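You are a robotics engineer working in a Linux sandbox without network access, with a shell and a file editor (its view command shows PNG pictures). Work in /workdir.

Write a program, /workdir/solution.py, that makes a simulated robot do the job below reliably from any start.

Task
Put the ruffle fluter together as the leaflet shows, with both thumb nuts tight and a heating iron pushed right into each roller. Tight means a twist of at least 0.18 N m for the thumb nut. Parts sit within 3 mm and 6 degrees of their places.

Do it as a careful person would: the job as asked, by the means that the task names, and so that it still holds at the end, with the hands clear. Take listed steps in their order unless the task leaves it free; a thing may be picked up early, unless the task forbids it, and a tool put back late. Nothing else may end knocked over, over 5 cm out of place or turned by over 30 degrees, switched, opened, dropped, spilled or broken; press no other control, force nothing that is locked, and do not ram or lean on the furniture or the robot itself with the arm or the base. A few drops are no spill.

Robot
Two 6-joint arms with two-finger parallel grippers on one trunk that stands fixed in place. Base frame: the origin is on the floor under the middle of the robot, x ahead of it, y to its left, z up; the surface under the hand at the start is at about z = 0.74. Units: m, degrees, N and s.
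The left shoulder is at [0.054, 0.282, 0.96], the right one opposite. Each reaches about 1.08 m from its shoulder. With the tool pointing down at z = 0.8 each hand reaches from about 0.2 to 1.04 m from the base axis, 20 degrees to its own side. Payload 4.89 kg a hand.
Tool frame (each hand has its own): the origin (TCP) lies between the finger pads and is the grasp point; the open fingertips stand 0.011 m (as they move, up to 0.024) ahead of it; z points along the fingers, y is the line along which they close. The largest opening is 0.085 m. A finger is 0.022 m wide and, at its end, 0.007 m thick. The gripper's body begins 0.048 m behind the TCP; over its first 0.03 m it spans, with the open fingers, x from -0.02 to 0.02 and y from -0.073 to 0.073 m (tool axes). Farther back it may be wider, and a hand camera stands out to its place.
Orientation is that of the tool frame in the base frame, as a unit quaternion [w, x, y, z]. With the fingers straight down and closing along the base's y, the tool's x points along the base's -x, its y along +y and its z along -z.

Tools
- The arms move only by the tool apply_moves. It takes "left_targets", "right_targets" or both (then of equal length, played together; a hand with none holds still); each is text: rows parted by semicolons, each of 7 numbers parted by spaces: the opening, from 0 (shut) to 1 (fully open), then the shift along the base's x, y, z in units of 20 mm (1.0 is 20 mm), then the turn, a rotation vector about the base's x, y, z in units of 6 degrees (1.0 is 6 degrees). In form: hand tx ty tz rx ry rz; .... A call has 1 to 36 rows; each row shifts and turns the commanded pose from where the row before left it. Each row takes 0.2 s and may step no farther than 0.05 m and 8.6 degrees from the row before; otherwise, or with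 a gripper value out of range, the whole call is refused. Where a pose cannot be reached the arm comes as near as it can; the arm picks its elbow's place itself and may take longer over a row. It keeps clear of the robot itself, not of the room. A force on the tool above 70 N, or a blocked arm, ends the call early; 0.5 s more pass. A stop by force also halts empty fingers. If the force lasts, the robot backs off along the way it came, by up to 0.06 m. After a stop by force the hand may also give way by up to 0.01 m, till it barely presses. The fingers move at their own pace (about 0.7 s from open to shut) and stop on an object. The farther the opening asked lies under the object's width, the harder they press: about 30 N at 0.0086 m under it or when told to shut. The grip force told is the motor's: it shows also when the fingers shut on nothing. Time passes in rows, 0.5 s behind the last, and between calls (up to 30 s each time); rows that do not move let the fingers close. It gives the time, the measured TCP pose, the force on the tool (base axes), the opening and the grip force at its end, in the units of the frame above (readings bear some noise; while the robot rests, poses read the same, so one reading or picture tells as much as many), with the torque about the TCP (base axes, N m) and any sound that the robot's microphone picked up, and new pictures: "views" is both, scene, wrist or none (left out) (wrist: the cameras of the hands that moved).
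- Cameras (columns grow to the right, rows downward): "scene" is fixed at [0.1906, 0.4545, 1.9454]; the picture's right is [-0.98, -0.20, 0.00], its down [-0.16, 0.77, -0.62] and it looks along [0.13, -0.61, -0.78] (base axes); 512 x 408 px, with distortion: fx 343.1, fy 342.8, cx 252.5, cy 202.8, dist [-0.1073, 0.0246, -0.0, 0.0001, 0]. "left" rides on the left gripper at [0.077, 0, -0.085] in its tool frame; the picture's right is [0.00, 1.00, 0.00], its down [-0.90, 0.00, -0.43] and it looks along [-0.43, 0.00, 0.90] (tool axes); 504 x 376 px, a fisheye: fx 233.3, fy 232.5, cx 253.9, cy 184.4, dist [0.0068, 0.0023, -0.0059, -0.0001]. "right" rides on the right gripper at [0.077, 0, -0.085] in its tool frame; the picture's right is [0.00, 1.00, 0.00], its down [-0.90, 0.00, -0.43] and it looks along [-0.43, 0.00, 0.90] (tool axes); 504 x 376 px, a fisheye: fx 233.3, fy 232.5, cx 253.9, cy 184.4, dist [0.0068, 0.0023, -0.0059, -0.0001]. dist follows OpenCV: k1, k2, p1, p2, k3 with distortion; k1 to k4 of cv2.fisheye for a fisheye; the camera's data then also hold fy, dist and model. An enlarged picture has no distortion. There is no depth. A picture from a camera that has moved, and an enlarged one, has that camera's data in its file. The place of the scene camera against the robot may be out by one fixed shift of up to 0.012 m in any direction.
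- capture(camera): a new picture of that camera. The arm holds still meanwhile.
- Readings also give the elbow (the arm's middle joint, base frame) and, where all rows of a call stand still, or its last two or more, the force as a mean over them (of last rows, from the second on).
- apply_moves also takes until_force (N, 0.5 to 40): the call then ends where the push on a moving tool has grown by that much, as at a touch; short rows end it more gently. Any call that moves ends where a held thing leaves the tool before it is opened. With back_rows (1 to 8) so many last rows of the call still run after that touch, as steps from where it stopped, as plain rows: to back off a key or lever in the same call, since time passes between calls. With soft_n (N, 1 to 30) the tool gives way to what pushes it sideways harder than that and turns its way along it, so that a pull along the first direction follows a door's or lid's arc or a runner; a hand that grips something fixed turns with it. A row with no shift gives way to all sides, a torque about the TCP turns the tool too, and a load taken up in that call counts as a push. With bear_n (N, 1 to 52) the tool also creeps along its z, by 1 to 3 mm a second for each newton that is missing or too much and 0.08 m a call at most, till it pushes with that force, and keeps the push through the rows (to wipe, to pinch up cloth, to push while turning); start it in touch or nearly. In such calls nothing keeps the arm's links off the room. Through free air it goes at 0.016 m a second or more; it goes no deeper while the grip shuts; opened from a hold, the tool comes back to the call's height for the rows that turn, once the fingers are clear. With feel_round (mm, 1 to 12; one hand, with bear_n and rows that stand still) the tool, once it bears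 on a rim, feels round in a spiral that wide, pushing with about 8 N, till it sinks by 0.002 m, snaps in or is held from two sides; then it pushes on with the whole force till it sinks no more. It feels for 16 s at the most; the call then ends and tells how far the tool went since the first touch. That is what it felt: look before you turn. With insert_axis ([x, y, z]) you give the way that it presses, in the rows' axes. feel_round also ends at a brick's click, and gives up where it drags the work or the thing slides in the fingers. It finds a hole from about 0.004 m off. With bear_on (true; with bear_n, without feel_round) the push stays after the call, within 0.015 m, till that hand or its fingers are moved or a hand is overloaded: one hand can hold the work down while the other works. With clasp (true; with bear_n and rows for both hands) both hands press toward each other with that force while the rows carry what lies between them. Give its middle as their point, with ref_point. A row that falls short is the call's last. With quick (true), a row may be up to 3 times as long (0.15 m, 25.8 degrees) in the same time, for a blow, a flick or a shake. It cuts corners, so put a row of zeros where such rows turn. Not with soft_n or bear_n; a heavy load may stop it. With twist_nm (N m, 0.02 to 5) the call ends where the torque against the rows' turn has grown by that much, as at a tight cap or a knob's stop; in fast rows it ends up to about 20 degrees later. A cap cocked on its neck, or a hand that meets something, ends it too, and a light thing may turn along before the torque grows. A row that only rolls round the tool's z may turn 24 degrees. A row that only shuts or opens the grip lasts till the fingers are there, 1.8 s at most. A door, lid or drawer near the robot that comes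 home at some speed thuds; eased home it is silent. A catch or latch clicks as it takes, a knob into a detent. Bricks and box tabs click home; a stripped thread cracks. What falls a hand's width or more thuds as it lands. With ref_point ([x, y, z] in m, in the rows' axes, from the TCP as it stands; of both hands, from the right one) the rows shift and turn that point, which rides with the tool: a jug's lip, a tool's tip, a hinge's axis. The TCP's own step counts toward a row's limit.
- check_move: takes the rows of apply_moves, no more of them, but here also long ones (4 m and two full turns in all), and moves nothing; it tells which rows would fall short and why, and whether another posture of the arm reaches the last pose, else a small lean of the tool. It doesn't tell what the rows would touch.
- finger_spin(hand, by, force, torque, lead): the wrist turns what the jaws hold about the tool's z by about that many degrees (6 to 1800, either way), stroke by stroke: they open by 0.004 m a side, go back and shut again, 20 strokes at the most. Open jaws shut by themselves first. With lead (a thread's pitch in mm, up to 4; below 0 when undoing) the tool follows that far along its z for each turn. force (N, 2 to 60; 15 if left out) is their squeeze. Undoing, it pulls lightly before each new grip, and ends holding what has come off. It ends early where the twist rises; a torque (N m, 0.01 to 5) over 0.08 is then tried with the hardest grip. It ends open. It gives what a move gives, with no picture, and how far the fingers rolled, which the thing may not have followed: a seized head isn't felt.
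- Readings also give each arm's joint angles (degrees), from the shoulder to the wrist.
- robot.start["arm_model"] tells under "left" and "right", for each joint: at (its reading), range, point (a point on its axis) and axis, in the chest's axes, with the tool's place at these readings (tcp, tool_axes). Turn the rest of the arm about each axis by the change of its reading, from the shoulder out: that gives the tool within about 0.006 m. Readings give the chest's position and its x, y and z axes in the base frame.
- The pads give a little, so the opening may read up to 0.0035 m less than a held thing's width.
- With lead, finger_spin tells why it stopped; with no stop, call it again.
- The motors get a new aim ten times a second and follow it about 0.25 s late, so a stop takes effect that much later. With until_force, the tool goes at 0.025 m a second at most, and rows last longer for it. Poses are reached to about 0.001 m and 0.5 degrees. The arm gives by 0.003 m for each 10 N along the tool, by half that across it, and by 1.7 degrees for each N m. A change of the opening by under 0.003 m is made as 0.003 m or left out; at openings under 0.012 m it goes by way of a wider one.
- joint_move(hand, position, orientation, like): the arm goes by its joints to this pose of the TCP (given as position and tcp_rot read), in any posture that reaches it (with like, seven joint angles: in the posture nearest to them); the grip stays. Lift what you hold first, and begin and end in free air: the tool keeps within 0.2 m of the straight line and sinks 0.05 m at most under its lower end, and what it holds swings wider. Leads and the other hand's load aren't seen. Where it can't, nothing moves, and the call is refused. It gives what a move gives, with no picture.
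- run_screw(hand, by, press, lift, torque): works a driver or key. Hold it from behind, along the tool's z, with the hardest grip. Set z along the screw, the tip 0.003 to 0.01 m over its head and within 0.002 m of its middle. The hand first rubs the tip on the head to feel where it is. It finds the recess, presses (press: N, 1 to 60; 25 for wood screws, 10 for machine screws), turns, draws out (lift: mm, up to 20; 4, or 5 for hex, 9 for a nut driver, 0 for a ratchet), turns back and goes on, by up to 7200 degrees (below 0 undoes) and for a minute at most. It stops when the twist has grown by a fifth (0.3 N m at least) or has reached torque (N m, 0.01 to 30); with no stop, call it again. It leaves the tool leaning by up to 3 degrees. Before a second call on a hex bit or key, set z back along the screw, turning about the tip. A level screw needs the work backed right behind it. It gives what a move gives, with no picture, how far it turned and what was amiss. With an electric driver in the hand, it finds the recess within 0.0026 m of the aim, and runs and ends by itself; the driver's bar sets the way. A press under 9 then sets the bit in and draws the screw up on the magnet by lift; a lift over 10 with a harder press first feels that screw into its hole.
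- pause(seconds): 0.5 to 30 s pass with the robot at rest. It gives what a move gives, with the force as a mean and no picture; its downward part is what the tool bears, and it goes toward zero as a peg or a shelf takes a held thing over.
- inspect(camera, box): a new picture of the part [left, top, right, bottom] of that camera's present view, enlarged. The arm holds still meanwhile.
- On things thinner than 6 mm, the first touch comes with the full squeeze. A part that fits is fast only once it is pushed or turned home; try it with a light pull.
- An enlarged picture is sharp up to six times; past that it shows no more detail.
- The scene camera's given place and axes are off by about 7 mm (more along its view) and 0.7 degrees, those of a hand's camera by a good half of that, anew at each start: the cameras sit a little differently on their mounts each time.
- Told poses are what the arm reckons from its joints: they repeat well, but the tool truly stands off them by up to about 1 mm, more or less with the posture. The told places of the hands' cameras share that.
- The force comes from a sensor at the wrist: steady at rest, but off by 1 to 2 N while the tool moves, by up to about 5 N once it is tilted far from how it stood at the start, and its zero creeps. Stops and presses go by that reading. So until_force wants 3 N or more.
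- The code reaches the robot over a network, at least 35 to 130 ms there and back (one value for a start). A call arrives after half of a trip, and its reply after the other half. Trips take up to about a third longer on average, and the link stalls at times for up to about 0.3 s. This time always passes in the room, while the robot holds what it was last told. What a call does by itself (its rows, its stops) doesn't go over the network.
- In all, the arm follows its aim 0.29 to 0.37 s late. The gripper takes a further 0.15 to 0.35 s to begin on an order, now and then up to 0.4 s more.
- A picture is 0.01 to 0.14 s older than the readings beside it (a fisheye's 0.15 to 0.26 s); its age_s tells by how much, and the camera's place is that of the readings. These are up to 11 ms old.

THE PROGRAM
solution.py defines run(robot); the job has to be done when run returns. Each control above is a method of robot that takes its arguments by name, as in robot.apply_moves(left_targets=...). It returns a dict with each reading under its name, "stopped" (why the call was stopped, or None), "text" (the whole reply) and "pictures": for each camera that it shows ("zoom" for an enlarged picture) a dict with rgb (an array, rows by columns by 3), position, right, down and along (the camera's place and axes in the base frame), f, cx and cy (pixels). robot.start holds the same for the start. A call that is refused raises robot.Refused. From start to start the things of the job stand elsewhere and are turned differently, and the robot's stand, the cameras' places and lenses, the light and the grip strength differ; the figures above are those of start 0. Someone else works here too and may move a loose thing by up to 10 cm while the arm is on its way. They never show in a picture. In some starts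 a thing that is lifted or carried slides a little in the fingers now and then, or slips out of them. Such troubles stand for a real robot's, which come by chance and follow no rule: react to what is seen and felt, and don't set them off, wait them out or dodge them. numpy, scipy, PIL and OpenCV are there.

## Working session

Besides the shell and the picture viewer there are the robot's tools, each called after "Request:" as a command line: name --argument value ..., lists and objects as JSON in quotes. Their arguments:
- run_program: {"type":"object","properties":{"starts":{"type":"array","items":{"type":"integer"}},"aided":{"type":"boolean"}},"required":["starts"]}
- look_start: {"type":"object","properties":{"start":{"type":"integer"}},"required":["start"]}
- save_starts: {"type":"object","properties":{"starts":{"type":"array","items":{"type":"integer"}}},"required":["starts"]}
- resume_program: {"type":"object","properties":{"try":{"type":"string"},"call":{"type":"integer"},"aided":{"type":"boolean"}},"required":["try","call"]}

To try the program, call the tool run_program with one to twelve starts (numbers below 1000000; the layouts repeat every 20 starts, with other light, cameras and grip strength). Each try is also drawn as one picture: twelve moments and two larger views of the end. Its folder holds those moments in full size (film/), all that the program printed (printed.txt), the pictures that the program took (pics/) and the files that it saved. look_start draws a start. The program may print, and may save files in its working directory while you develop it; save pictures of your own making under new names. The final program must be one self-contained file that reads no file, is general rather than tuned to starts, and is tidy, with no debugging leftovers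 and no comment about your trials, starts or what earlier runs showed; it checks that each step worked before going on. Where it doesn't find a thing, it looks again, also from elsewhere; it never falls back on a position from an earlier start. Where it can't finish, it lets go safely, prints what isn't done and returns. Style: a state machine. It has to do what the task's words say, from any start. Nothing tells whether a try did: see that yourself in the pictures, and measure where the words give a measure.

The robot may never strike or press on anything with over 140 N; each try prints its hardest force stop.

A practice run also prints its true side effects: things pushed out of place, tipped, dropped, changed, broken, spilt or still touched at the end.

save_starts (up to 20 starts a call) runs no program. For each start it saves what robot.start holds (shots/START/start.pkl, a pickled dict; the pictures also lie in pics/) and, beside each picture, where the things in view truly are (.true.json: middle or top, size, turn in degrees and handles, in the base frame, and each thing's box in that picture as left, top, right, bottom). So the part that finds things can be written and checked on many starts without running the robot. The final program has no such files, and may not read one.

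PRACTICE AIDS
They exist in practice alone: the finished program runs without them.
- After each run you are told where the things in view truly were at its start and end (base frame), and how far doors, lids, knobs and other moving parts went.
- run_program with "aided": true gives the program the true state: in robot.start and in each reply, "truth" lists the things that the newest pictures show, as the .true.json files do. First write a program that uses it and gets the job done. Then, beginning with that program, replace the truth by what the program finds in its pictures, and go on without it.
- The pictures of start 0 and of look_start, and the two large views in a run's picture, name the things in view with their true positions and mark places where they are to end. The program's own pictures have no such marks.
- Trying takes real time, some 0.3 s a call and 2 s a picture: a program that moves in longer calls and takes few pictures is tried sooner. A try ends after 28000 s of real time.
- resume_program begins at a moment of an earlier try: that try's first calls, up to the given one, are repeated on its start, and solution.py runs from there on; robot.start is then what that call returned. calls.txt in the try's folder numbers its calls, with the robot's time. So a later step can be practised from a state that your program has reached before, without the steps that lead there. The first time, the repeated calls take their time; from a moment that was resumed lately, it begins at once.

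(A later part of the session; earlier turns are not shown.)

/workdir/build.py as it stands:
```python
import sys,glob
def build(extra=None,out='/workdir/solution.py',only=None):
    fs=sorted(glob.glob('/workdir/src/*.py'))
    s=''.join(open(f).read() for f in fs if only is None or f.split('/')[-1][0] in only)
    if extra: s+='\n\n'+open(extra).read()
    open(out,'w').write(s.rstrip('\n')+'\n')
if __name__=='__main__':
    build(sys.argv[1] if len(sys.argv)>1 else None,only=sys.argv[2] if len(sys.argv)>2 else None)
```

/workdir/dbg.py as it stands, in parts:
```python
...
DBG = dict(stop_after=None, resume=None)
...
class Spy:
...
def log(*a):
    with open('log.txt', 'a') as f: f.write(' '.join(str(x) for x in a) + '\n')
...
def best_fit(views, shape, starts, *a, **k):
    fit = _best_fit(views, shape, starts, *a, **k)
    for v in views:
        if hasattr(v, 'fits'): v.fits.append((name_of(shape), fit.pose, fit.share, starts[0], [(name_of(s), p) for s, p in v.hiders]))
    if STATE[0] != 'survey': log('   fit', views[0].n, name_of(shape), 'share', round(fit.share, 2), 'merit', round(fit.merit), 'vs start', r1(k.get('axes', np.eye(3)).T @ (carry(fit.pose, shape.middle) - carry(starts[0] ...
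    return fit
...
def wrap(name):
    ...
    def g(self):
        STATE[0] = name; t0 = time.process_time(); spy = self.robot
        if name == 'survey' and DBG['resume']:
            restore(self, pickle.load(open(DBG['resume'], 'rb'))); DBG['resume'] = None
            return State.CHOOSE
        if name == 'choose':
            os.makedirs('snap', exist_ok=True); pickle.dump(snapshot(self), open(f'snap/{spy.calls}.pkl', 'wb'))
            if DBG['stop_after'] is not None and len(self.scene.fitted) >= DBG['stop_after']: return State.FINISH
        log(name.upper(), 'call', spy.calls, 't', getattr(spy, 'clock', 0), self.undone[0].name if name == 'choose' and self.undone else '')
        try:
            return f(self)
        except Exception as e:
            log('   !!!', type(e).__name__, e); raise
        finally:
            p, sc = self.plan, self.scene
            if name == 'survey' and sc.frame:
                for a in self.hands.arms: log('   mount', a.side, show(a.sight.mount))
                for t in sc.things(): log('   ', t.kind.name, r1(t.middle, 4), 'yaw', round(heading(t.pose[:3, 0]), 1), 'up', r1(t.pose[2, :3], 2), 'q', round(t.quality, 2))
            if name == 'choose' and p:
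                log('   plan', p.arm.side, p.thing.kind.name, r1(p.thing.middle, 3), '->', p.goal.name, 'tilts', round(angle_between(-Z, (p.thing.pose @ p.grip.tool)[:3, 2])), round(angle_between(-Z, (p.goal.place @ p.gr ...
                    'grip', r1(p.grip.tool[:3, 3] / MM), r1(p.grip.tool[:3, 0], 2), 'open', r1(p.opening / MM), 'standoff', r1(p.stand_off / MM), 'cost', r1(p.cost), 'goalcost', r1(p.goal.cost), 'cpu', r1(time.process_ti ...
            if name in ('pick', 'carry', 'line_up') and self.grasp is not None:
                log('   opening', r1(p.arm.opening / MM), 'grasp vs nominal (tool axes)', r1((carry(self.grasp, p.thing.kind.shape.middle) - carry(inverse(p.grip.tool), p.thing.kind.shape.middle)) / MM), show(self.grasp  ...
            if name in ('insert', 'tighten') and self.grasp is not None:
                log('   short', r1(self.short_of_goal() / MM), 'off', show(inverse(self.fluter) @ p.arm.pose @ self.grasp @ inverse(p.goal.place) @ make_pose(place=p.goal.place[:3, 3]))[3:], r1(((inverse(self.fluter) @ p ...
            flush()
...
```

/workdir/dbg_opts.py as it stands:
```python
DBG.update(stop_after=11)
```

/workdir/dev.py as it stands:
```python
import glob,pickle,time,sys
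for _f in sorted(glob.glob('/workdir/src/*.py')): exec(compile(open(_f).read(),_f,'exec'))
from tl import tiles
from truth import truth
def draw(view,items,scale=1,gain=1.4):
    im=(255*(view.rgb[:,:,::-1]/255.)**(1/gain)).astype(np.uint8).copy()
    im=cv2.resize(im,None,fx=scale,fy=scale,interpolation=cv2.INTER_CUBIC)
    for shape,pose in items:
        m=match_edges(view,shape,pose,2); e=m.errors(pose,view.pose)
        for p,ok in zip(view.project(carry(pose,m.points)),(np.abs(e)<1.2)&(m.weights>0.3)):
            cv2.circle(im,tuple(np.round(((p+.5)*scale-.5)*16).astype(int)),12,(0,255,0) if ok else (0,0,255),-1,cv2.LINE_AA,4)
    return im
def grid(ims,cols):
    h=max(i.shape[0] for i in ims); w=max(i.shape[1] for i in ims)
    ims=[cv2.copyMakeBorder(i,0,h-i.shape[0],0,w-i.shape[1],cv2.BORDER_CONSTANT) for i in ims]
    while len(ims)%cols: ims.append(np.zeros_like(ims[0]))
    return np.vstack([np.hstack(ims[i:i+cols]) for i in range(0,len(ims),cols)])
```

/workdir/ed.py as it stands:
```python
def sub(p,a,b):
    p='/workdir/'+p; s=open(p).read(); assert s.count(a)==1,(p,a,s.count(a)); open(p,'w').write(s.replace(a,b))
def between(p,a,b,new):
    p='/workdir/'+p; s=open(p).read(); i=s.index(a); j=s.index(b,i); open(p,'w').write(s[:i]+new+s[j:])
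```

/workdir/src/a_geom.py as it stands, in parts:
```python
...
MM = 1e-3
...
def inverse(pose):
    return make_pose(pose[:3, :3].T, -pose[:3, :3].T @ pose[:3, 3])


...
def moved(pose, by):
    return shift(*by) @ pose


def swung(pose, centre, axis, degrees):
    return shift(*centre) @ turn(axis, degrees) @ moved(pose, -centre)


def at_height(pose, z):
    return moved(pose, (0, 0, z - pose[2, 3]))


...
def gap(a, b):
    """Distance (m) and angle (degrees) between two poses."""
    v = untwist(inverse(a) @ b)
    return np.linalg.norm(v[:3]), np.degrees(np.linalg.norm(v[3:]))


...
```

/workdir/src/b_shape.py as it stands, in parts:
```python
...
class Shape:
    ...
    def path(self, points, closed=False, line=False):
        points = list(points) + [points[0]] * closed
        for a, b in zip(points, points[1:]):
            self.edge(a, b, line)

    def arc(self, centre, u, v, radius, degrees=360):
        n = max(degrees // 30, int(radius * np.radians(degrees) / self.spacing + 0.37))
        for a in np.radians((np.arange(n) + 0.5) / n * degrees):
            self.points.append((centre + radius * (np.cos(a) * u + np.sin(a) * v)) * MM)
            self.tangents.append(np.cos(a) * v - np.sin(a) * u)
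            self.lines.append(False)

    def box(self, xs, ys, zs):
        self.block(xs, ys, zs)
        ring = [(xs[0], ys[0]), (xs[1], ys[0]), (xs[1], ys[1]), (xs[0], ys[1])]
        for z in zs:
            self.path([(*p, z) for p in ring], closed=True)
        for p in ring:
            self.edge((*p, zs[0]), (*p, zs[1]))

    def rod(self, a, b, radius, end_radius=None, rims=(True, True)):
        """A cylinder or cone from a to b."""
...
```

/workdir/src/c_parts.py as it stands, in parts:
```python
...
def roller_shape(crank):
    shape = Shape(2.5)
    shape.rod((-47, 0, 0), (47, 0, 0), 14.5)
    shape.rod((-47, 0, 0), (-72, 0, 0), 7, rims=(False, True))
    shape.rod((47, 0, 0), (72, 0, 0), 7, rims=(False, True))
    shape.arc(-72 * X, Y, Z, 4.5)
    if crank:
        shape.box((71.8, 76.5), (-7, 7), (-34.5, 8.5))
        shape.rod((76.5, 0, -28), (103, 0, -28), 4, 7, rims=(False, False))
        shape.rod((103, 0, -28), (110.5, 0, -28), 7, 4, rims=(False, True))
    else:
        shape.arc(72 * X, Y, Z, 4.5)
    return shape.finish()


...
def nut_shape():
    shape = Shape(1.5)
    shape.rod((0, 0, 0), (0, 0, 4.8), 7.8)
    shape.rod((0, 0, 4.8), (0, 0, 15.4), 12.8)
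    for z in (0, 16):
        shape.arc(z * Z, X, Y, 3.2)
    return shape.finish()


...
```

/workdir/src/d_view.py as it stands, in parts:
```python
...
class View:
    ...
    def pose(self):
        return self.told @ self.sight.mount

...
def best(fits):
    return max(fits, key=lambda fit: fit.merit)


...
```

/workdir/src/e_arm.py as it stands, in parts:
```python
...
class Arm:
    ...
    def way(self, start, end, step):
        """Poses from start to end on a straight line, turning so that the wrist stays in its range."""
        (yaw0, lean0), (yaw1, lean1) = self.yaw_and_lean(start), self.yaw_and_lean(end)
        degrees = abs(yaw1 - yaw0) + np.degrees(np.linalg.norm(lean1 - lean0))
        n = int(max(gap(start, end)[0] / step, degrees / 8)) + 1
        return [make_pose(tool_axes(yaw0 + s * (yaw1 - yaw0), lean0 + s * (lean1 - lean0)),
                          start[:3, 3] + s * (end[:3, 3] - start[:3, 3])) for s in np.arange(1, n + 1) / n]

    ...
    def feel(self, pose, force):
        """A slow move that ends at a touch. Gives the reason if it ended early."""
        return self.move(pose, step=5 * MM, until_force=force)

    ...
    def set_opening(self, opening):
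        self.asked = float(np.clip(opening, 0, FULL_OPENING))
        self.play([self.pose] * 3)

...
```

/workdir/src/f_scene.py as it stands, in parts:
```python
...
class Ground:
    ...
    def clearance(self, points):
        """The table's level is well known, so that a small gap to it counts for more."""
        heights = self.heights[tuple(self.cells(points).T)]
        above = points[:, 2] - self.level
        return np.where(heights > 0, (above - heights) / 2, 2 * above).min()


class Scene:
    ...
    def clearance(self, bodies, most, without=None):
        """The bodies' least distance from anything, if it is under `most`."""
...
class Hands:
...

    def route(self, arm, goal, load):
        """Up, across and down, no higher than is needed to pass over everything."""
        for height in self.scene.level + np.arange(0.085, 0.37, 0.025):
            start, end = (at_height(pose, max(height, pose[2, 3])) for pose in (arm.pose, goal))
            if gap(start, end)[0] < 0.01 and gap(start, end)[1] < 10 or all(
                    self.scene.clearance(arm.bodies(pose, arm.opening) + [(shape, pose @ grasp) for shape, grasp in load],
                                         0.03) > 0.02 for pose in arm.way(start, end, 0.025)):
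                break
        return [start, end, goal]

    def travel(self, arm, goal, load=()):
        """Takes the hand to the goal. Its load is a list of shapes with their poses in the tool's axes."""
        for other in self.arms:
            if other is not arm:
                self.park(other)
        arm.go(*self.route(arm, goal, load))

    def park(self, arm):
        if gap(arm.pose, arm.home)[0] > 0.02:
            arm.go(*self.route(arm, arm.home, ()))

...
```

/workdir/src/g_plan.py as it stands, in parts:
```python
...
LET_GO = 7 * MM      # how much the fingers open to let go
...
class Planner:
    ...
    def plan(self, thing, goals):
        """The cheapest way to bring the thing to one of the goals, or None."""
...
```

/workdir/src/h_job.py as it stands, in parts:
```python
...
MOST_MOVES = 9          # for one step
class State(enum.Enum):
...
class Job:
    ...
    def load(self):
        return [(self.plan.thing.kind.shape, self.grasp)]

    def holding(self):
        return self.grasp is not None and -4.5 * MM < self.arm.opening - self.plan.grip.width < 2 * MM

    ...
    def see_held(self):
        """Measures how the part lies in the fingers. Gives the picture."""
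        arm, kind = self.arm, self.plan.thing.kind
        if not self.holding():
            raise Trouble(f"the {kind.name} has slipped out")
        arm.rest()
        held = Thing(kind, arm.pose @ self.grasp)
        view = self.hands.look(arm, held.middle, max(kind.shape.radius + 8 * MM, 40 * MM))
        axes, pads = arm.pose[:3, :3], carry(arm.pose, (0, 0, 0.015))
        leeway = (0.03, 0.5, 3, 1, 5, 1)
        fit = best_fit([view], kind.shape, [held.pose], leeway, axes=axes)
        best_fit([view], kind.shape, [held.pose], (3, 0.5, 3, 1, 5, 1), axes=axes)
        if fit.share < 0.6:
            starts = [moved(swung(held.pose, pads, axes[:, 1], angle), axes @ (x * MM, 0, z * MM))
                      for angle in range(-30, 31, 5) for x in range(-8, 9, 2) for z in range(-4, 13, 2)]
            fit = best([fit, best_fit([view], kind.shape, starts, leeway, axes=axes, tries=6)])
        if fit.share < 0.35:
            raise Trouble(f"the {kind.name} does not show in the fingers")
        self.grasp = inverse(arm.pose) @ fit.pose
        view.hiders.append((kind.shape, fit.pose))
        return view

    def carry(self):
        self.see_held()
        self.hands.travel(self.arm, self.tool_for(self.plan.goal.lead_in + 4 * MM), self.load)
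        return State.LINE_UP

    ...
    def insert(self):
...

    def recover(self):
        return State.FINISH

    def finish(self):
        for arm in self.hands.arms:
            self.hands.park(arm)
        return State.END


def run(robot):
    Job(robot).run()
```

View /workdir/v/a.png

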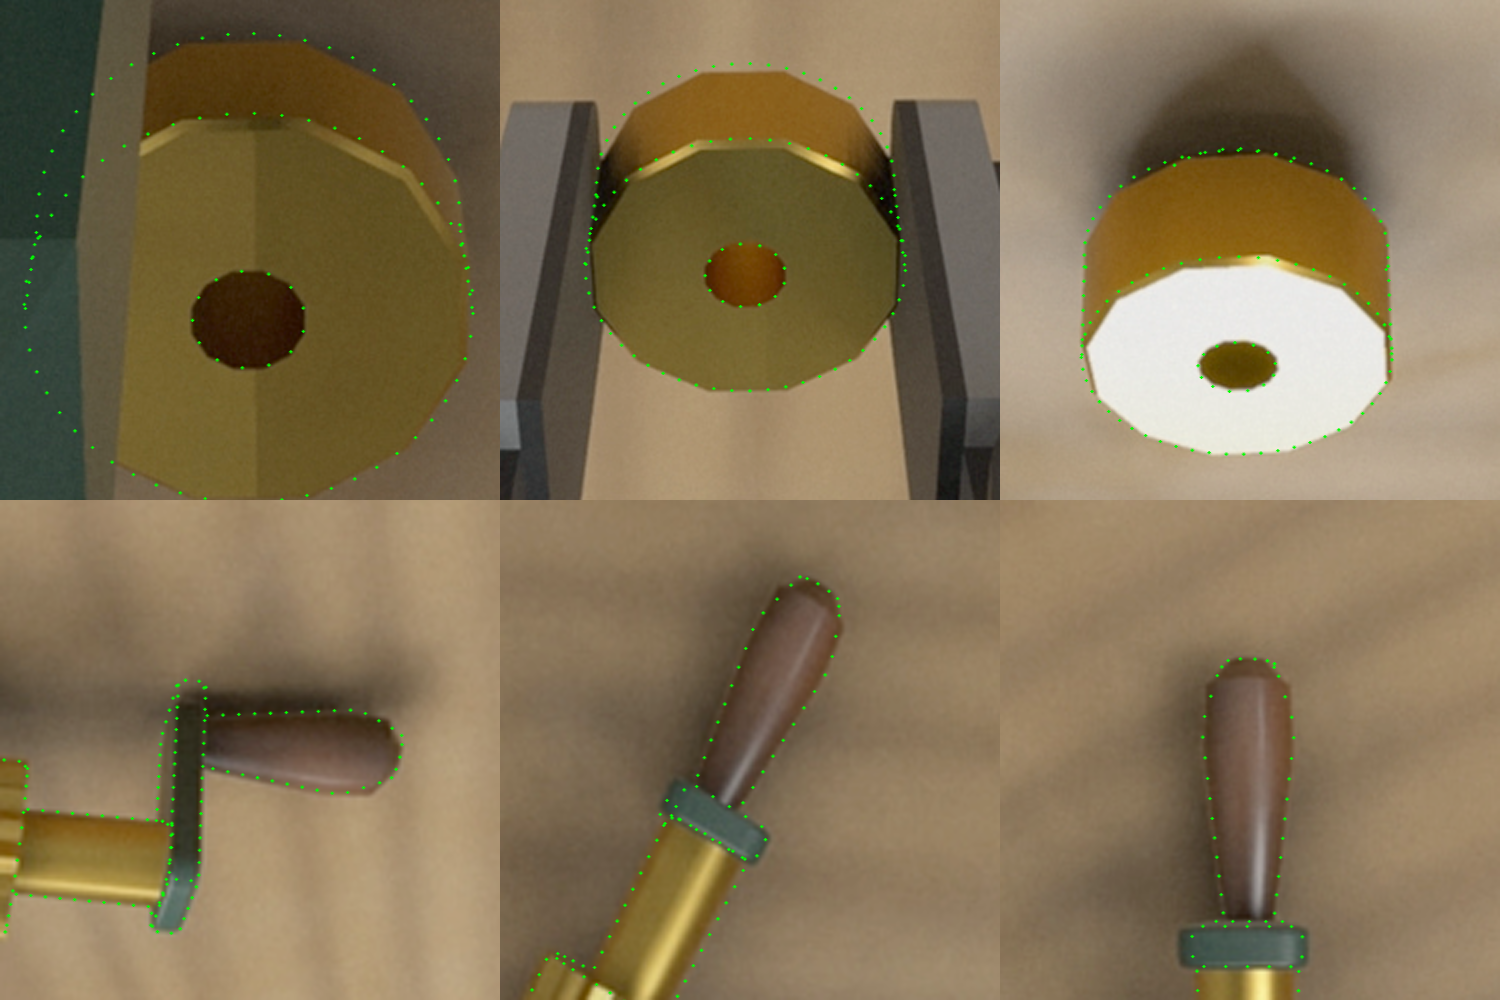

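```bash
cd /workdir && python3 - <<'E'
from ed import *
sub('src/c_parts.py','''    shape.rod((0, 0, 4.8), (0, 0, 15.4), 12.8)
''','''    shape.rod((0, 0, 5.5), (0, 0, 15.3), 12.7, rims=(True, False))
    shape.arc(16 * Z, X, Y, 12)
''')
sub('src/c_parts.py','''        shape.box((71.8, 76.5), (-7, 7), (-34.5, 8.5))
        shape.rod((76.5, 0, -28), (103, 0, -28), 4, 7, rims=(False, False))
        shape.rod((103, 0, -28), (110.5, 0, -28), 7, 4, rims=(False, True))
''','''        shape.box((72, 76.7), (-8.3, 8.3), (-33, 8.3))
        shape.rod((76.7, 0, -27.6), (99, 0, -27.6), 4.2, 7, rims=(False, False))
        shape.rod((99, 0, -27.6), (107.5, 0, -27.6), 7, rims=(False, True))
        shape.arc(np.array([110.8, 0, -27.6]), Y, Z, 4.3)
''')
between('src/f_scene.py','    def route(','    def travel(','''    def route(self, arm, goal, load):
        """Up, across and down, no higher than is needed to pass over everything."""
        def clear(pose):
            bodies = arm.bodies(pose, max(arm.opening, arm.asked)) + [(shape, pose @ grasp) for shape, grasp in load]
            return self.scene.clearance(bodies, 0.02) > 0.014

        def raised(pose):
            return next((above for above in (moved(pose, up * Z) for up in np.arange(0, 0.25, 0.012)) if clear(above)), pose)

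        distance, angle = gap(arm.pose, goal)
        if distance < 0.012 and angle < 10:
            return [goal]
        ends = raised(arm.pose), raised(goal)
        for height in self.scene.level + np.arange(0.07, 0.37, 0.02):
            start, end = (at_height(pose, max(height, pose[2, 3])) for pose in ends)
            if all(clear(pose) for pose in arm.way(start, end, 0.02)):
                break
        return [start, end, goal]

''')
between('src/h_job.py','        leeway = (0.03, 0.5','        if fit.share < 0.35:','''        leeway = (3, 0.5, 3, 1, 5, 1)
        fit = best_fit([view], kind.shape, [held.pose], leeway, axes=axes)
        if fit.share < 0.6:
            starts = [moved(swung(held.pose, pads, axes[:, 1], angle), axes @ (x * MM, 0, z * MM))
                      for angle in range(-30, 31, 5) for x in range(-8, 9, 2) for z in range(-4, 13, 2)]
            fit = best([fit, best_fit([view], kind.shape, starts, leeway, axes=axes, tries=6)])
        # One picture tells little of depth, so a small shift across the pads is not believed at first.
        if abs((carry(fit.pose, kind.shape.middle) - held.middle) @ axes[:, 0]) < 1.6 * MM and self.tries % 2 == 0:
            start = moved(fit.pose, axes[:, 0] * ((held.middle - carry(fit.pose, kind.shape.middle)) @ axes[:, 0]))
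            fit = best_fit([view], kind.shape, [start], (0, *leeway[1:]), axes=axes)
''')
between('src/h_job.py','    def recover(self):','    def finish(self):','''    def recover(self):
        """Lays a held part back where it lay and frees the hand."""
        if self.plan and self.holding():
            arm, back = self.arm, self.plan.thing.pose @ inverse(self.grasp)
            self.hands.travel(arm, moved(back, 0.02 * Z), self.load)
            arm.feel(moved(back, -3 * MM * Z), 5)
        if self.plan:
            self.arm.set_opening(self.plan.grip.width + LET_GO)
        self.plan = self.grasp = None
        return State.SURVEY if self.moves < MOST_MOVES else State.FINISH

''')
E
echo "DBG.update(stop_after=11, resume='/workdir/runs/016_start0/snap/186.pkl', resume_survey=True)" > dbg_opts.py
python3 - <<'E'
import sys; sys.path.insert(0,'/workdir')
from ed import *
sub('dbg.py',"            return State.CHOOSE\n        if name == 'choose':","            if not DBG.get('resume_survey'): return State.CHOOSE\n        if name == 'choose':")
E
cat > lg.sh <<'E'
#!/bin/bash
# lg.sh RUN : compact log
grep -v "^PICK\|^CARRY\|^LINE_UP\|^INSERT\|^LET_GO\|^CHECK" $(ls -d /workdir/runs/*$1 | tail -1)/log.txt | sed 's/vs start//; s/grasp vs nominal (tool axes)/G/; s/; the commanded pose.*//; s/the force on the tool changed by as much as was asked/touch/; s/, / /g; s/-0\.0\b/0/g; s/\b0\.0\b/0/g'
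E
chmod +x lg.sh; python3 build.py dbg.py
```

```text
(no output)
```

Request:
resume_program --try "016_start0" --call 200

```text
start 0: the program crashed; ended at 379 s after 0 calls; force stops 0; side effects: none; picture: runs/017_start0/film.png
truly, at the start (base frame, m): half bearing middle [0.43, 0.173, 0.748], turned 23.0 degrees; half bearing middle [0.412, 0.109, 0.748], turned -59.0 degrees; double bearing middle [0.665, 0.275, 0.755], turned -117.0 degrees; rubber buffer middle [0.517, -0.163, 0.747], turned -135.0 degrees; half bearing middle [0.796, 0.023, 0.748], turned 28.0 degrees; half bearing middle [0.491, 0.123, 0.748], turned -82.0 degrees; double bearing middle [0.58, 0.199, 0.755], turned 52.0 degrees; rubber buffer middle [0.571, 0.104, 0.747], turned 99.0 degrees; crank roller middle [0.464, -0.265, 0.755], turned 154.0 degrees; plain roller middle [0.686, -0.317, 0.784], turned -95.0 degrees; heating iron middle [0.74, -0.307, 0.774], turned -95.0 degrees; heating iron middle [0.785, -0.311, 0.774], turned -95.0 degrees; fluter yoke middle [0.67, 0.086, 0.753], turned -121.0 degrees; feed block middle [0.469, 0.003, 0.767], turned 94.0 degrees; thumb nut middle [0.732, -0.039, 0.748], turned -93.0 degrees; thumb nut middle [0.591, -0.176, 0.748], turned 46.0 degrees
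truly, at the end (base frame, m): 
Traceback (most recent call last):
  File "solution.py", line 1829, in run
    t0 = time.time(); spy = Spy(robot); job = Job(spy); job.run()
                                              ~~~^^^^^
  File "solution.py", line 1546, in __init__
    self.hands = Hands(robot, self.scene)
                 ~~~~~^^^^^^^^^^^^^^^^^^^
  File "solution.py", line 1118, in __init__
    self.arms = [Arm(robot, side) for side in ("right", "left")]
                 ~~~^^^^^^^^^^^^^
  File "solution.py", line 872, in __init__
    self.lens = robot.start["pictures"][side]
                ~~~~~~~~~~~~~~~~~~~~~~~^^^^^^
KeyError: 'right'
```

```bash
cd /workdir && ls runs | tail -2; ./lg.sh '017*' | cut -c1-170
```

```text
016_start0
017_start0grep: /workdir/runs/017_start0/log.txt: No such file or directory
```

```bash
cd /workdir && python3 - <<'E'
from ed import *
sub('dbg.py',"    t0 = time.time(); spy = Spy(robot); job","""    t0 = time.time(); spy = Spy(robot)
    if DBG['resume']:
        first = pickle.load(open(DBG.get('start') or os.path.dirname(DBG['resume']) + '/../start.pkl', 'rb'))
        spy.start = {**first, **robot.start, 'pictures': first['pictures']}
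    pickle.dump(spy.start, open('start.pkl', 'wb'))
    job""")
E
cp shots/0/start.pkl runs/016_start0/start.pkl; python3 build.py dbg.py
```

```text
(no output)
```

Request:
resume_program --try "016_start0" --call 200

```text
start 0: the program ran to its end; ended at 2584 s after 929 calls; force stops 1, the hardest at 70 N; side effects: none; picture: runs/018_start0/film.png
truly, at the start (base frame, m): half bearing middle [0.43, 0.173, 0.748], turned 23.0 degrees; half bearing middle [0.412, 0.109, 0.748], turned -59.0 degrees; double bearing middle [0.665, 0.275, 0.755], turned -117.0 degrees; rubber buffer middle [0.517, -0.163, 0.747], turned -135.0 degrees; half bearing middle [0.796, 0.023, 0.748], turned 28.0 degrees; half bearing middle [0.491, 0.123, 0.748], turned -82.0 degrees; double bearing middle [0.58, 0.199, 0.755], turned 52.0 degrees; rubber buffer middle [0.571, 0.104, 0.747], turned 99.0 degrees; crank roller middle [0.464, -0.265, 0.755], turned 154.0 degrees; plain roller middle [0.686, -0.317, 0.784], turned -95.0 degrees; heating iron middle [0.74, -0.307, 0.774], turned -95.0 degrees; heating iron middle [0.785, -0.311, 0.774], turned -95.0 degrees; fluter yoke middle [0.67, 0.086, 0.753], turned -121.0 degrees; feed block middle [0.469, 0.003, 0.767], turned 94.0 degrees; thumb nut middle [0.732, -0.039, 0.748], turned -93.0 degrees; thumb nut middle [0.591, -0.176, 0.748], turned 46.0 degrees
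truly, at the end (base frame, m): half bearing middle [0.6, -0.128, 0.782], turned 90.0 degrees; half bearing middle [0.412, 0.109, 0.748], turned -59.0 degrees; double bearing middle [0.6, -0.012, 0.817], turned -90.0 degrees; rubber buffer middle [0.517, -0.163, 0.747], turned -135.0 degrees; half bearing middle [0.6, -0.011, 0.782], turned 90.0 degrees; half bearing middle [0.491, 0.123, 0.748], turned -82.0 degrees; double bearing middle [0.596, 0.3, 0.755], turned 39.0 degrees; rubber buffer middle [0.571, 0.104, 0.747], turned 99.0 degrees; crank roller middle [0.6, -0.088, 0.779], turned -90.0 degrees; plain roller middle [0.686, -0.317, 0.784], turned -95.0 degrees; heating iron middle [0.74, -0.307, 0.774], turned -95.0 degrees; heating iron middle [0.785, -0.311, 0.774], turned -95.0 degrees; fluter yoke middle [0.67, 0.086, 0.753], turned -121.0 degrees; feed block middle [0.469, 0.003, 0.767], turned 94.0 degrees; thumb nut middle [0.732, -0.039, 0.748], turned -93.0 degrees; thumb nut middle [0.4, -0.09, 0.748], turned 47.0 degrees
INSERT: the double bearing does not go in
PICK: the double bearing is not where it was seen
INSERT: the double bearing does not go in
SURVEY: the right hand was stopped: stopped in row 16 (right hand): the force on the tool passed its limit at 70 N (the readings are from after the stop); the commanded pose is now the measured one
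INSERT: the double bearing does not go in
Not done: left double bearing, right double bearing, plain roller, left upper half bearing, right upper half bearing, left rubber buffer, right rubber buffer, yoke, left thumb nut, right thumb nut, feed block, lower heating iron, upper heating iron
calls 929 views 270 clock 2584.0 real 2500
```

```bash
cd /workdir && ./lg.sh '018*' | cut -c1-170
```

```text
SURVEY call 0 t 0 
   mount right [0.7 -1.0 -2.2 -0.3 0.2 0.1]
   mount left [-0.7 2.7 -2.7 0 0 -0.1]
    frame [0.5881 -0.0687 0.8047] yaw -89.8 up [0 0 1.0] q 1.0
    rack [0.701 -0.3175 0.7604] yaw -94.8 up [0 0 1.0] q 1.0
    half bearing [0.5999 -0.0107 0.7819] yaw -89.8 up [0 0 1.0] q 1.0
    half bearing [0.6003 -0.1267 0.7819] yaw -89.8 up [0 0 1.0] q 1.0
    crank roller [0.6002 -0.0865 0.7797] yaw -89.8 up [0 0 1.0] q 1.0
    plain roller [0.6863 -0.3166 0.7845] yaw -94.8 up [0 -0.05 1.0] q 0.83
    yoke [0.6697 0.0861 0.7528] yaw 58.7 up [0 0 1.0] q 0.91
    feed block [0.4691 0.0034 0.7666] yaw -85.4 up [0 0 1.0] q 0.76
    heating iron [0.7854 -0.311 0.773] yaw -94.8 up [-0.01 0 1.0] q 0.75
    heating iron [0.7406 -0.3067 0.7732] yaw -94.8 up [-0.01 0 1.0] q 0.72
    thumb nut [0.3988 -0.0898 0.7475] yaw 0.3 up [0 0 1.0] q 0.91
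    thumb nut [0.7325 -0.0374 0.7476] yaw 0 up [0 0 1.0] q 0.8
    half bearing [0.4907 0.1224 0.7479] yaw 98.7 up [0 0 -1.0] q 0.81
    half bearing [0.4123 0.1101 0.7479] yaw 120.5 up [0 0 -1.0] q 0.78
    double bearing [0.5795 0.2004 0.7549] yaw 52.4 up [0 0 1.0] q 0.78
    rubber buffer [0.5704 0.1049 0.7469] yaw -81.0 up [0 0 1.0] q 0.9
    rubber buffer [0.5174 -0.162 0.7469] yaw 45.4 up [0 0 1.0] q 0.89
CHOOSE call 159 t 762.5 left double bearing
   plan right double bearing [0.58 0.2 0.755] -> left double bearing tilts 0 0 grip [0 0 34.6] [0 -1.0 0] open 30.8 standoff 8.0 cost 5.2 goalcost 0 cpu 4.9
   fit 51 double bearing share 0.8 merit 134  [0.8 -0.5 0] [0 0 0.5]
   opening 18.8 G [-0.1 0 0.4] [-0.1 0 0.2]
   fit 52 double bearing share 0.93 merit 174  [-0.3 -0.8 0.5] [0.1 -0.3 -0.2]
   fit 52 double bearing share 0.9 merit 157  [0 -0.1 -0.3] [0 -0.4 0.4]
   opening 18.8 G [-0.1 -0.9 0.6] [0 -0.6 0.4]
   fit 53 double bearing share 0.87 merit 151  [-1.2 1.5 1.0] [0.1 1.0 -0.1]
   fit 53 double bearing share 0.76 merit 104  [0 0.2 -1.1] [-0.3 0.9 -0.1]
   fit 53 frame share 0.65 merit 55  [0.2 -0.4 0] [0 0 0]
   opening 18.8 G [-0.1 0.8 0.5] [-0.2 1.2 0.1]
   stop apply_moves stopped in row 12 (right hand): touch
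   short 88.1 off [0 -0.2 0] [0.2 -0.2 88.1] force [0.3 0.4 -1.2]
   fit 54 double bearing share 0.88 merit 165  [-1.2 -0.5 0.9] [0.2 -0.4 -0.3]
   fit 54 frame share 0.72 merit 83  [0.1 -0.7 0] [0 0 0]
   opening 18.8 G [-1.3 0.3 1.4] [0 0.8 -0.1]
   stop apply_moves stopped in row 12 (right hand): touch
   short 87.7 off [-0.3 -0.4 -0.2] [0.2 -0.9 87.7] force [0.6 0.5 -1.2]
   fit 55 double bearing share 0.91 merit 165  [0.2 0.3 -0.6] [0.1 -0.2 -0.1]
   fit 55 double bearing share 0.91 merit 165  [0 0 0.3] [0 -0.1 -0.1]
   fit 55 frame share 0.71 merit 81  [0.2 -0.7 0] [0 0 0]
   opening 18.8 G [-1.3 0.6 1.1] [0.1 0.6 -0.2]
   stop apply_moves stopped in row 12 (right hand): touch
   short 88.0 off [0 0.2 -0.2] [0.2 -0.8 88.0] force [0.4 0.5 -1.0]
   fit 56 double bearing share 0.92 merit 170  [0.3 0.1 0] [0 0.1 0]
   fit 56 frame share 0.69 merit 69  [0 -0.5 0] [0 0 0]
   opening 18.8 G [-1.0 0.7 1.1] [0.1 0.7 -0.2]
   stop apply_moves stopped in row 11 (right hand): touch
   !!! Trouble the double bearing does not go in
   short 88.2 off [0 0 -0.3] [0.2 -1.2 88.2] force [0.3 0.4 -0.9]
RECOVER call 206 t 843.1 
   stop apply_moves stopped in row 5 (right hand): touch
SURVEY call 209 t 851.6 
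   mount right [0.7 -1.0 -2.2 -0.3 0.2 0.1]
   mount left [-0.7 2.7 -2.7 0 0 -0.1]
    frame [0.5881 -0.0687 0.8047] yaw -89.8 up [0 0 1.0] q 1.0
    rack [0.701 -0.3175 0.7604] yaw -94.8 up [0 0 1.0] q 1.0
    half bearing [0.5999 -0.0107 0.7819] yaw -89.8 up [0 0 1.0] q 1.0
    half bearing [0.6003 -0.1267 0.7819] yaw -89.8 up [0 0 1.0] q 1.0
    crank roller [0.6002 -0.0865 0.7797] yaw -89.8 up [0 0 1.0] q 1.0
    plain roller [0.6845 -0.3171 0.7891] yaw -96.8 up [0.11 0 0.99] q 0.6
    yoke [0.6693 0.0868 0.7529] yaw 58.6 up [0 0 1.0] q 0.95
    feed block [0.4687 0.0037 0.7667] yaw 94.5 up [0 0 1.0] q 0.81
    heating iron [0.7407 -0.3067 0.7731] yaw -94.8 up [-0.01 0 1.0] q 0.71
    heating iron [0.7857 -0.3107 0.7726] yaw -94.8 up [-0.01 0 1.0] q 0.77
    thumb nut [0.3988 -0.0897 0.7475] yaw 0.2 up [0 0 1.0] q 0.93
    thumb nut [0.7321 -0.0378 0.7476] yaw 0 up [0 0 1.0] q 0.85
    half bearing [0.4908 0.1239 0.7479] yaw -81.5 up [0 0 -1.0] q 0.82
    half bearing [0.412 0.1096 0.7479] yaw 121.0 up [0 0 -1.0] q 0.81
    double bearing [0.5811 0.2008 0.7556] yaw 53.0 up [0 0 1.0] q 0.81
    rubber buffer [0.5172 -0.1619 0.7469] yaw -134.5 up [0 0 1.0] q 0.9
    rubber buffer [0.5702 0.105 0.7469] yaw 99.1 up [0 0 1.0] q 0.83
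CHOOSE call 378 t 1271.4 left double bearing
   plan right double bearing [0.581 0.201 0.756] -> left double bearing tilts 0 0 grip [0 0 34.6] [0 -1.0 0] open 30.8 standoff 8.0 cost 5.2 goalcost 0 cpu 5.1
   fit 112 double bearing share 0.05 merit -200  [-0.7 3.4 0] [0 0 -1.3]
   !!! Trouble the double bearing is not where it was seen
RECOVER call 381 t 1290.0 
SURVEY call 382 t 1292.0 
   mount right [0.7 -1.0 -2.2 -0.3 0.2 0.1]
   mount left [-0.7 2.7 -2.7 0 0 -0.1]
    frame [0.5881 -0.0687 0.8047] yaw -89.8 up [0 0 1.0] q 1.0
    rack [0.701 -0.3175 0.7604] yaw -94.8 up [0 0 1.0] q 1.0
    half bearing [0.5999 -0.0107 0.7819] yaw -89.8 up [0 0 1.0] q 1.0
    half bearing [0.6003 -0.1267 0.7819] yaw -89.8 up [0 0 1.0] q 1.0
    crank roller [0.6002 -0.0865 0.7797] yaw -89.8 up [0 0 1.0] q 1.0
    plain roller [0.6862 -0.3168 0.7845] yaw 85.1 up [0 0.05 1.0] q 0.81
    yoke [0.6697 0.0869 0.753] yaw -121.5 up [0 0 1.0] q 0.91
    feed block [0.4689 0.0035 0.7667] yaw -85.3 up [0 0 1.0] q 0.8
    heating iron [0.7853 -0.3109 0.7732] yaw -94.8 up [-0.01 0 1.0] q 0.74
    heating iron [0.7412 -0.3071 0.7727] yaw -93.5 up [-0.02 0 1.0] q 0.65
    thumb nut [0.3983 -0.0899 0.7475] yaw 0.3 up [0 0 1.0] q 0.94
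    thumb nut [0.7317 -0.0369 0.7476] yaw 0.3 up [0 0 1.0] q 0.85
    half bearing [0.4905 0.1241 0.7479] yaw -81.5 up [0 0 -1.0] q 0.78
    half bearing [0.4119 0.1098 0.7479] yaw 121.0 up [0 0 -1.0] q 0.77
    double bearing [0.595 0.2987 0.7549] yaw 39.0 up [0 0 1.0] q 0.77
    rubber buffer [0.5706 0.105 0.7469] yaw -80.9 up [0 0 1.0] q 0.9
    rubber buffer [0.5175 -0.162 0.7469] yaw 45.5 up [0 0 1.0] q 0.89
CHOOSE call 525 t 1646.2 left double bearing
   plan left double bearing [0.595 0.299 0.755] -> left double bearing tilts 0 0 grip [0 0 34.6] [0 -1.0 0] open 30.8 standoff 8.0 cost 5.2 goalcost 0 cpu 4.2
   fit 160 double bearing share 0.87 merit 163  [0.2 0.2 0] [0 0 -0.2]
   opening 18.8 G [-0.2 -0.1 0.1] [-0.2 0.4 0.1]
   fit 161 double bearing share 0.95 merit 185  [-0.2 -0.5 -0.7] [-0.1 -0.6 -0.2]
   fit 161 double bearing share 0.95 merit 181  [0 0 -0.4] [0 -0.1 0.1]
   opening 18.8 G [-0.2 -0.6 -0.9] [-0.3 -0.4 0]
   fit 162 double bearing share 0.87 merit 151  [0.9 1.1 0.5] [0 0.8 0.1]
   fit 162 double bearing share 0.82 merit 130  [0 0 0.9] [0 -0.7 -0.1]
   fit 162 frame share 0.67 merit 67  [0 0.2 0] [0 0 0]
   opening 18.8 G [-0.2 0.6 0.4] [-0.3 -0.2 0.1]
   stop apply_moves stopped in row 12 (left hand): touch
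   short 88.6 off [-0.4 -0.2 0.2] [-0.3 -0.3 88.6] force [-0.4 1.1 -1.1]
   fit 163 double bearing share 0.84 merit 146  [0.6 -0.4 -0.7] [0.3 0.7 0]
   fit 163 frame share 0.7 merit 77  [-0.1 -0.1 0] [0 0 0]
   opening 18.8 G [0.4 0.2 -0.2] [0 0.5 0]
   stop apply_moves stopped in row 11 (left hand): touch
   short 88.3 off [0 0.2 0.2] [-0.7 -0.4 88.3] force [-0.6 0.9 -1.2]
   fit 164 double bearing share 0.84 merit 147  [0 0 -0.4] [0.1 0 0.1]
   fit 164 double bearing share 0.84 merit 147  [0 0 0] [0 0 0]
   fit 164 frame share 0.7 merit 76  [0.3 0 0] [0 0 0]
   opening 18.8 G [0.4 0.2 -0.7] [0.1 0.6 0.1]
   stop apply_moves stopped in row 11 (left hand): touch
   short 87.8 off [0 -0.2 -0.2] [0 0.1 87.8] force [-0.3 1.5 -1.3]
   fit 165 double bearing share 0.88 merit 165  [0 0.1 -0.1] [-0.1 0 0]
   fit 165 frame share 0.68 merit 70  [0.2 0 0] [0 0 0]
   opening 18.8 G [0.4 0.3 -0.7] [0 0.6 0.1]
   stop apply_moves stopped in row 11 (left hand): touch
   !!! Trouble the double bearing does not go in
   short 88.0 off [-0.3 -0.1 0.2] [0 -0.2 88.0] force [-0.6 1.2 -1.4]
RECOVER call 572 t 1725.6 
   stop apply_moves stopped in row 5 (left hand): touch
SURVEY call 575 t 1733.7 
   stop apply_moves stopped in row 16 (right hand): the force on the tool passed its limit at 70 N (the readings are from after the stop)
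   !!! Trouble the right hand was stopped: stopped in row 16 (right hand): the force on the tool passed its limit at 70 N (the readings are from after the stop)
   mount right [0.7 -1.0 -2.2 -0.3 0.2 0.1]
   mount left [-0.7 2.7 -2.7 0 0 -0.1]
    frame [0.5881 -0.0687 0.8047] yaw -89.8 up [0 0 1.0] q 1.0
    rack [0.701 -0.3175 0.7604] yaw -94.8 up [0 0 1.0] q 1.0
    half bearing [0.5999 -0.0107 0.7819] yaw -89.8 up [0 0 1.0] q 1.0
    half bearing [0.6003 -0.1267 0.7819] yaw -89.8 up [0 0 1.0] q 1.0
    crank roller [0.6002 -0.0865 0.7797] yaw -89.8 up [0 0 1.0] q 1.0
    plain roller [0.6856 -0.3172 0.7891] yaw 81.9 up [-0.11 0 0.99] q 0.56
    yoke [0.6695 0.0862 0.7528] yaw 58.7 up [0 0 1.0] q 0.91
    feed block [0.4692 0.0036 0.7666] yaw 94.6 up [0 0 1.0] q 0.76
    heating iron [0.7853 -0.3109 0.7734] yaw -94.8 up [-0.01 0 1.0] q 0.73
    heating iron [0.7407 -0.3067 0.7731] yaw -94.8 up [-0.01 0 1.0] q 0.73
    thumb nut [0.3988 -0.0896 0.7475] yaw 0.2 up [0 0 1.0] q 0.93
    thumb nut [0.7319 -0.0369 0.7476] yaw 0.2 up [0 0 1.0] q 0.84
    half bearing [0.4905 0.1226 0.7479] yaw 98.3 up [0 0 -1.0] q 0.81
    half bearing [0.4122 0.1099 0.7479] yaw 120.4 up [0 0 -1.0] q 0.8
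    double bearing [0.5956 0.2992 0.7555] yaw 38.8 up [0 0 1.0] q 0.75
RECOVER call 724 t 2106.3 
SURVEY call 724 t 2106.3 
   mount right [0.7 -1.0 -2.2 -0.3 0.2 0.1]
   mount left [-0.7 2.7 -2.7 0 0 -0.1]
    frame [0.5881 -0.0687 0.8047] yaw -89.8 up [0 0 1.0] q 1.0
    rack [0.701 -0.3175 0.7604] yaw -94.8 up [0 0 1.0] q 1.0
    half bearing [0.5999 -0.0107 0.7819] yaw -89.8 up [0 0 1.0] q 1.0
    half bearing [0.6003 -0.1267 0.7819] yaw -89.8 up [0 0 1.0] q 1.0
    crank roller [0.6002 -0.0865 0.7797] yaw -89.8 up [0 0 1.0] q 1.0
    plain roller [0.6843 -0.317 0.7895] yaw -96.9 up [0.11 0 0.99] q 0.57
    yoke [0.6693 0.0867 0.7529] yaw -121.4 up [0 0 1.0] q 0.95
    feed block [0.4687 0.0035 0.7667] yaw -85.6 up [0 0 1.0] q 0.81
    heating iron [0.7406 -0.3067 0.7732] yaw -94.8 up [-0.01 0 1.0] q 0.74
    heating iron [0.7857 -0.3107 0.7727] yaw -94.8 up [-0.01 0 1.0] q 0.76
    thumb nut [0.3986 -0.0898 0.7476] yaw 0.2 up [0 0 1.0] q 0.9
    thumb nut [0.7321 -0.0378 0.7476] yaw 0 up [0 0 1.0] q 0.84
    half bearing [0.4907 0.1237 0.7479] yaw -81.3 up [0 0 -1.0] q 0.82
    half bearing [0.4119 0.1093 0.7479] yaw -59.3 up [0 0 -1.0] q 0.8
    double bearing [0.5954 0.2988 0.7549] yaw 39.3 up [0 0 1.0] q 0.7
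    rubber buffer [0.5174 -0.1619 0.7469] yaw 45.4 up [0 0 1.0] q 0.91
    rubber buffer [0.5702 0.105 0.7469] yaw 99.2 up [0 0 1.0] q 0.84
CHOOSE call 881 t 2496.5 left double bearing
   plan left double bearing [0.595 0.299 0.755] -> left double bearing tilts 0 0 grip [0 0 34.6] [0 -1.0 0] open 30.8 standoff 8.0 cost 5.2 goalcost 0 cpu 4.7
   fit 264 double bearing share 0.87 merit 164  [0.1 0.7 0] [0 0 0]
   opening 18.8 G [-0.2 0 -0.3] [0 0 -0.4]
   fit 265 double bearing share 0.94 merit 179  [0.2 -0.5 -0.9] [0 -0.6 0.6]
   fit 265 double bearing share 0.93 merit 175  [0 0 0.3] [0 0.1 0]
   opening 18.8 G [-0.2 -0.5 -0.8] [0 -0.5 0.3]
   fit 266 double bearing share 0.87 merit 160  [0.6 0.5 -0.5] [0 0.7 -0.1]
   fit 266 double bearing share 0.8 merit 129  [0 0 0.7] [0.2 0.5 0]
   fit 266 frame share 0.66 merit 63  [0.5 0 0] [0 0 0]
   opening 18.8 G [-0.2 0 -0.6] [0.1 0.6 0.1]
   stop apply_moves stopped in row 12 (left hand): touch
   short 88.0 off [0 0.1 0] [-0.2 -0.1 88.0] force [-0.5 1.8 -2.6]
   fit 267 double bearing share 0.83 merit 134  [0.8 0.4 -0.6] [0 -0.5 0.1]
   fit 267 frame share 0.69 merit 72  [0 0 0] [0 0 0]
   opening 18.8 G [0.6 0.4 -1.2] [0.2 0.1 0.2]
   stop apply_moves stopped in row 12 (left hand): touch
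   short 88.5 off [0 -0.1 -0.1] [0 -0.2 88.5] force [-0.4 1.4 -2.2]
   fit 268 double bearing share 0.82 merit 129  [0.1 0.1 -0.5] [0 0.2 0]
   fit 268 double bearing share 0.83 merit 133  [0 0 0.2] [0 -0.1 0]
   fit 268 frame share 0.68 merit 69  [0.3 0.1 0] [0 0 0]
   opening 18.8 G [0.6 0.5 -1.6] [0.1 0.2 0.1]
   stop apply_moves stopped in row 12 (left hand): touch
   short 87.9 off [-0.3 0 -0.2] [0.1 -0.8 87.9] force [-0.4 1.5 -2.6]
   fit 269 double bearing share 0.87 merit 148  [-0.1 -0.1 -0.1] [0.1 -0.8 -0.1]
   fit 269 frame share 0.67 merit 66  [0.3 0.1 0] [0 0 0]
   opening 18.8 G [0.5 0.5 -1.7] [0.2 -0.5 0]
   stop apply_moves stopped in row 12 (left hand): touch
   !!! Trouble the double bearing does not go in
   short 87.9 off [-0.3 -0.1 0.1] [-0.2 -0.3 87.9] force [-0.7 1.5 -2.7]
RECOVER call 925 t 2571.3 
   stop apply_moves stopped in row 5 (left hand): touch
FINISH call 928 t 2579.5 
```

```bash
cd /workdir && python3 sv.py 018_start0 12-16 53 -c 3 -p
```

```text
(no output)
```

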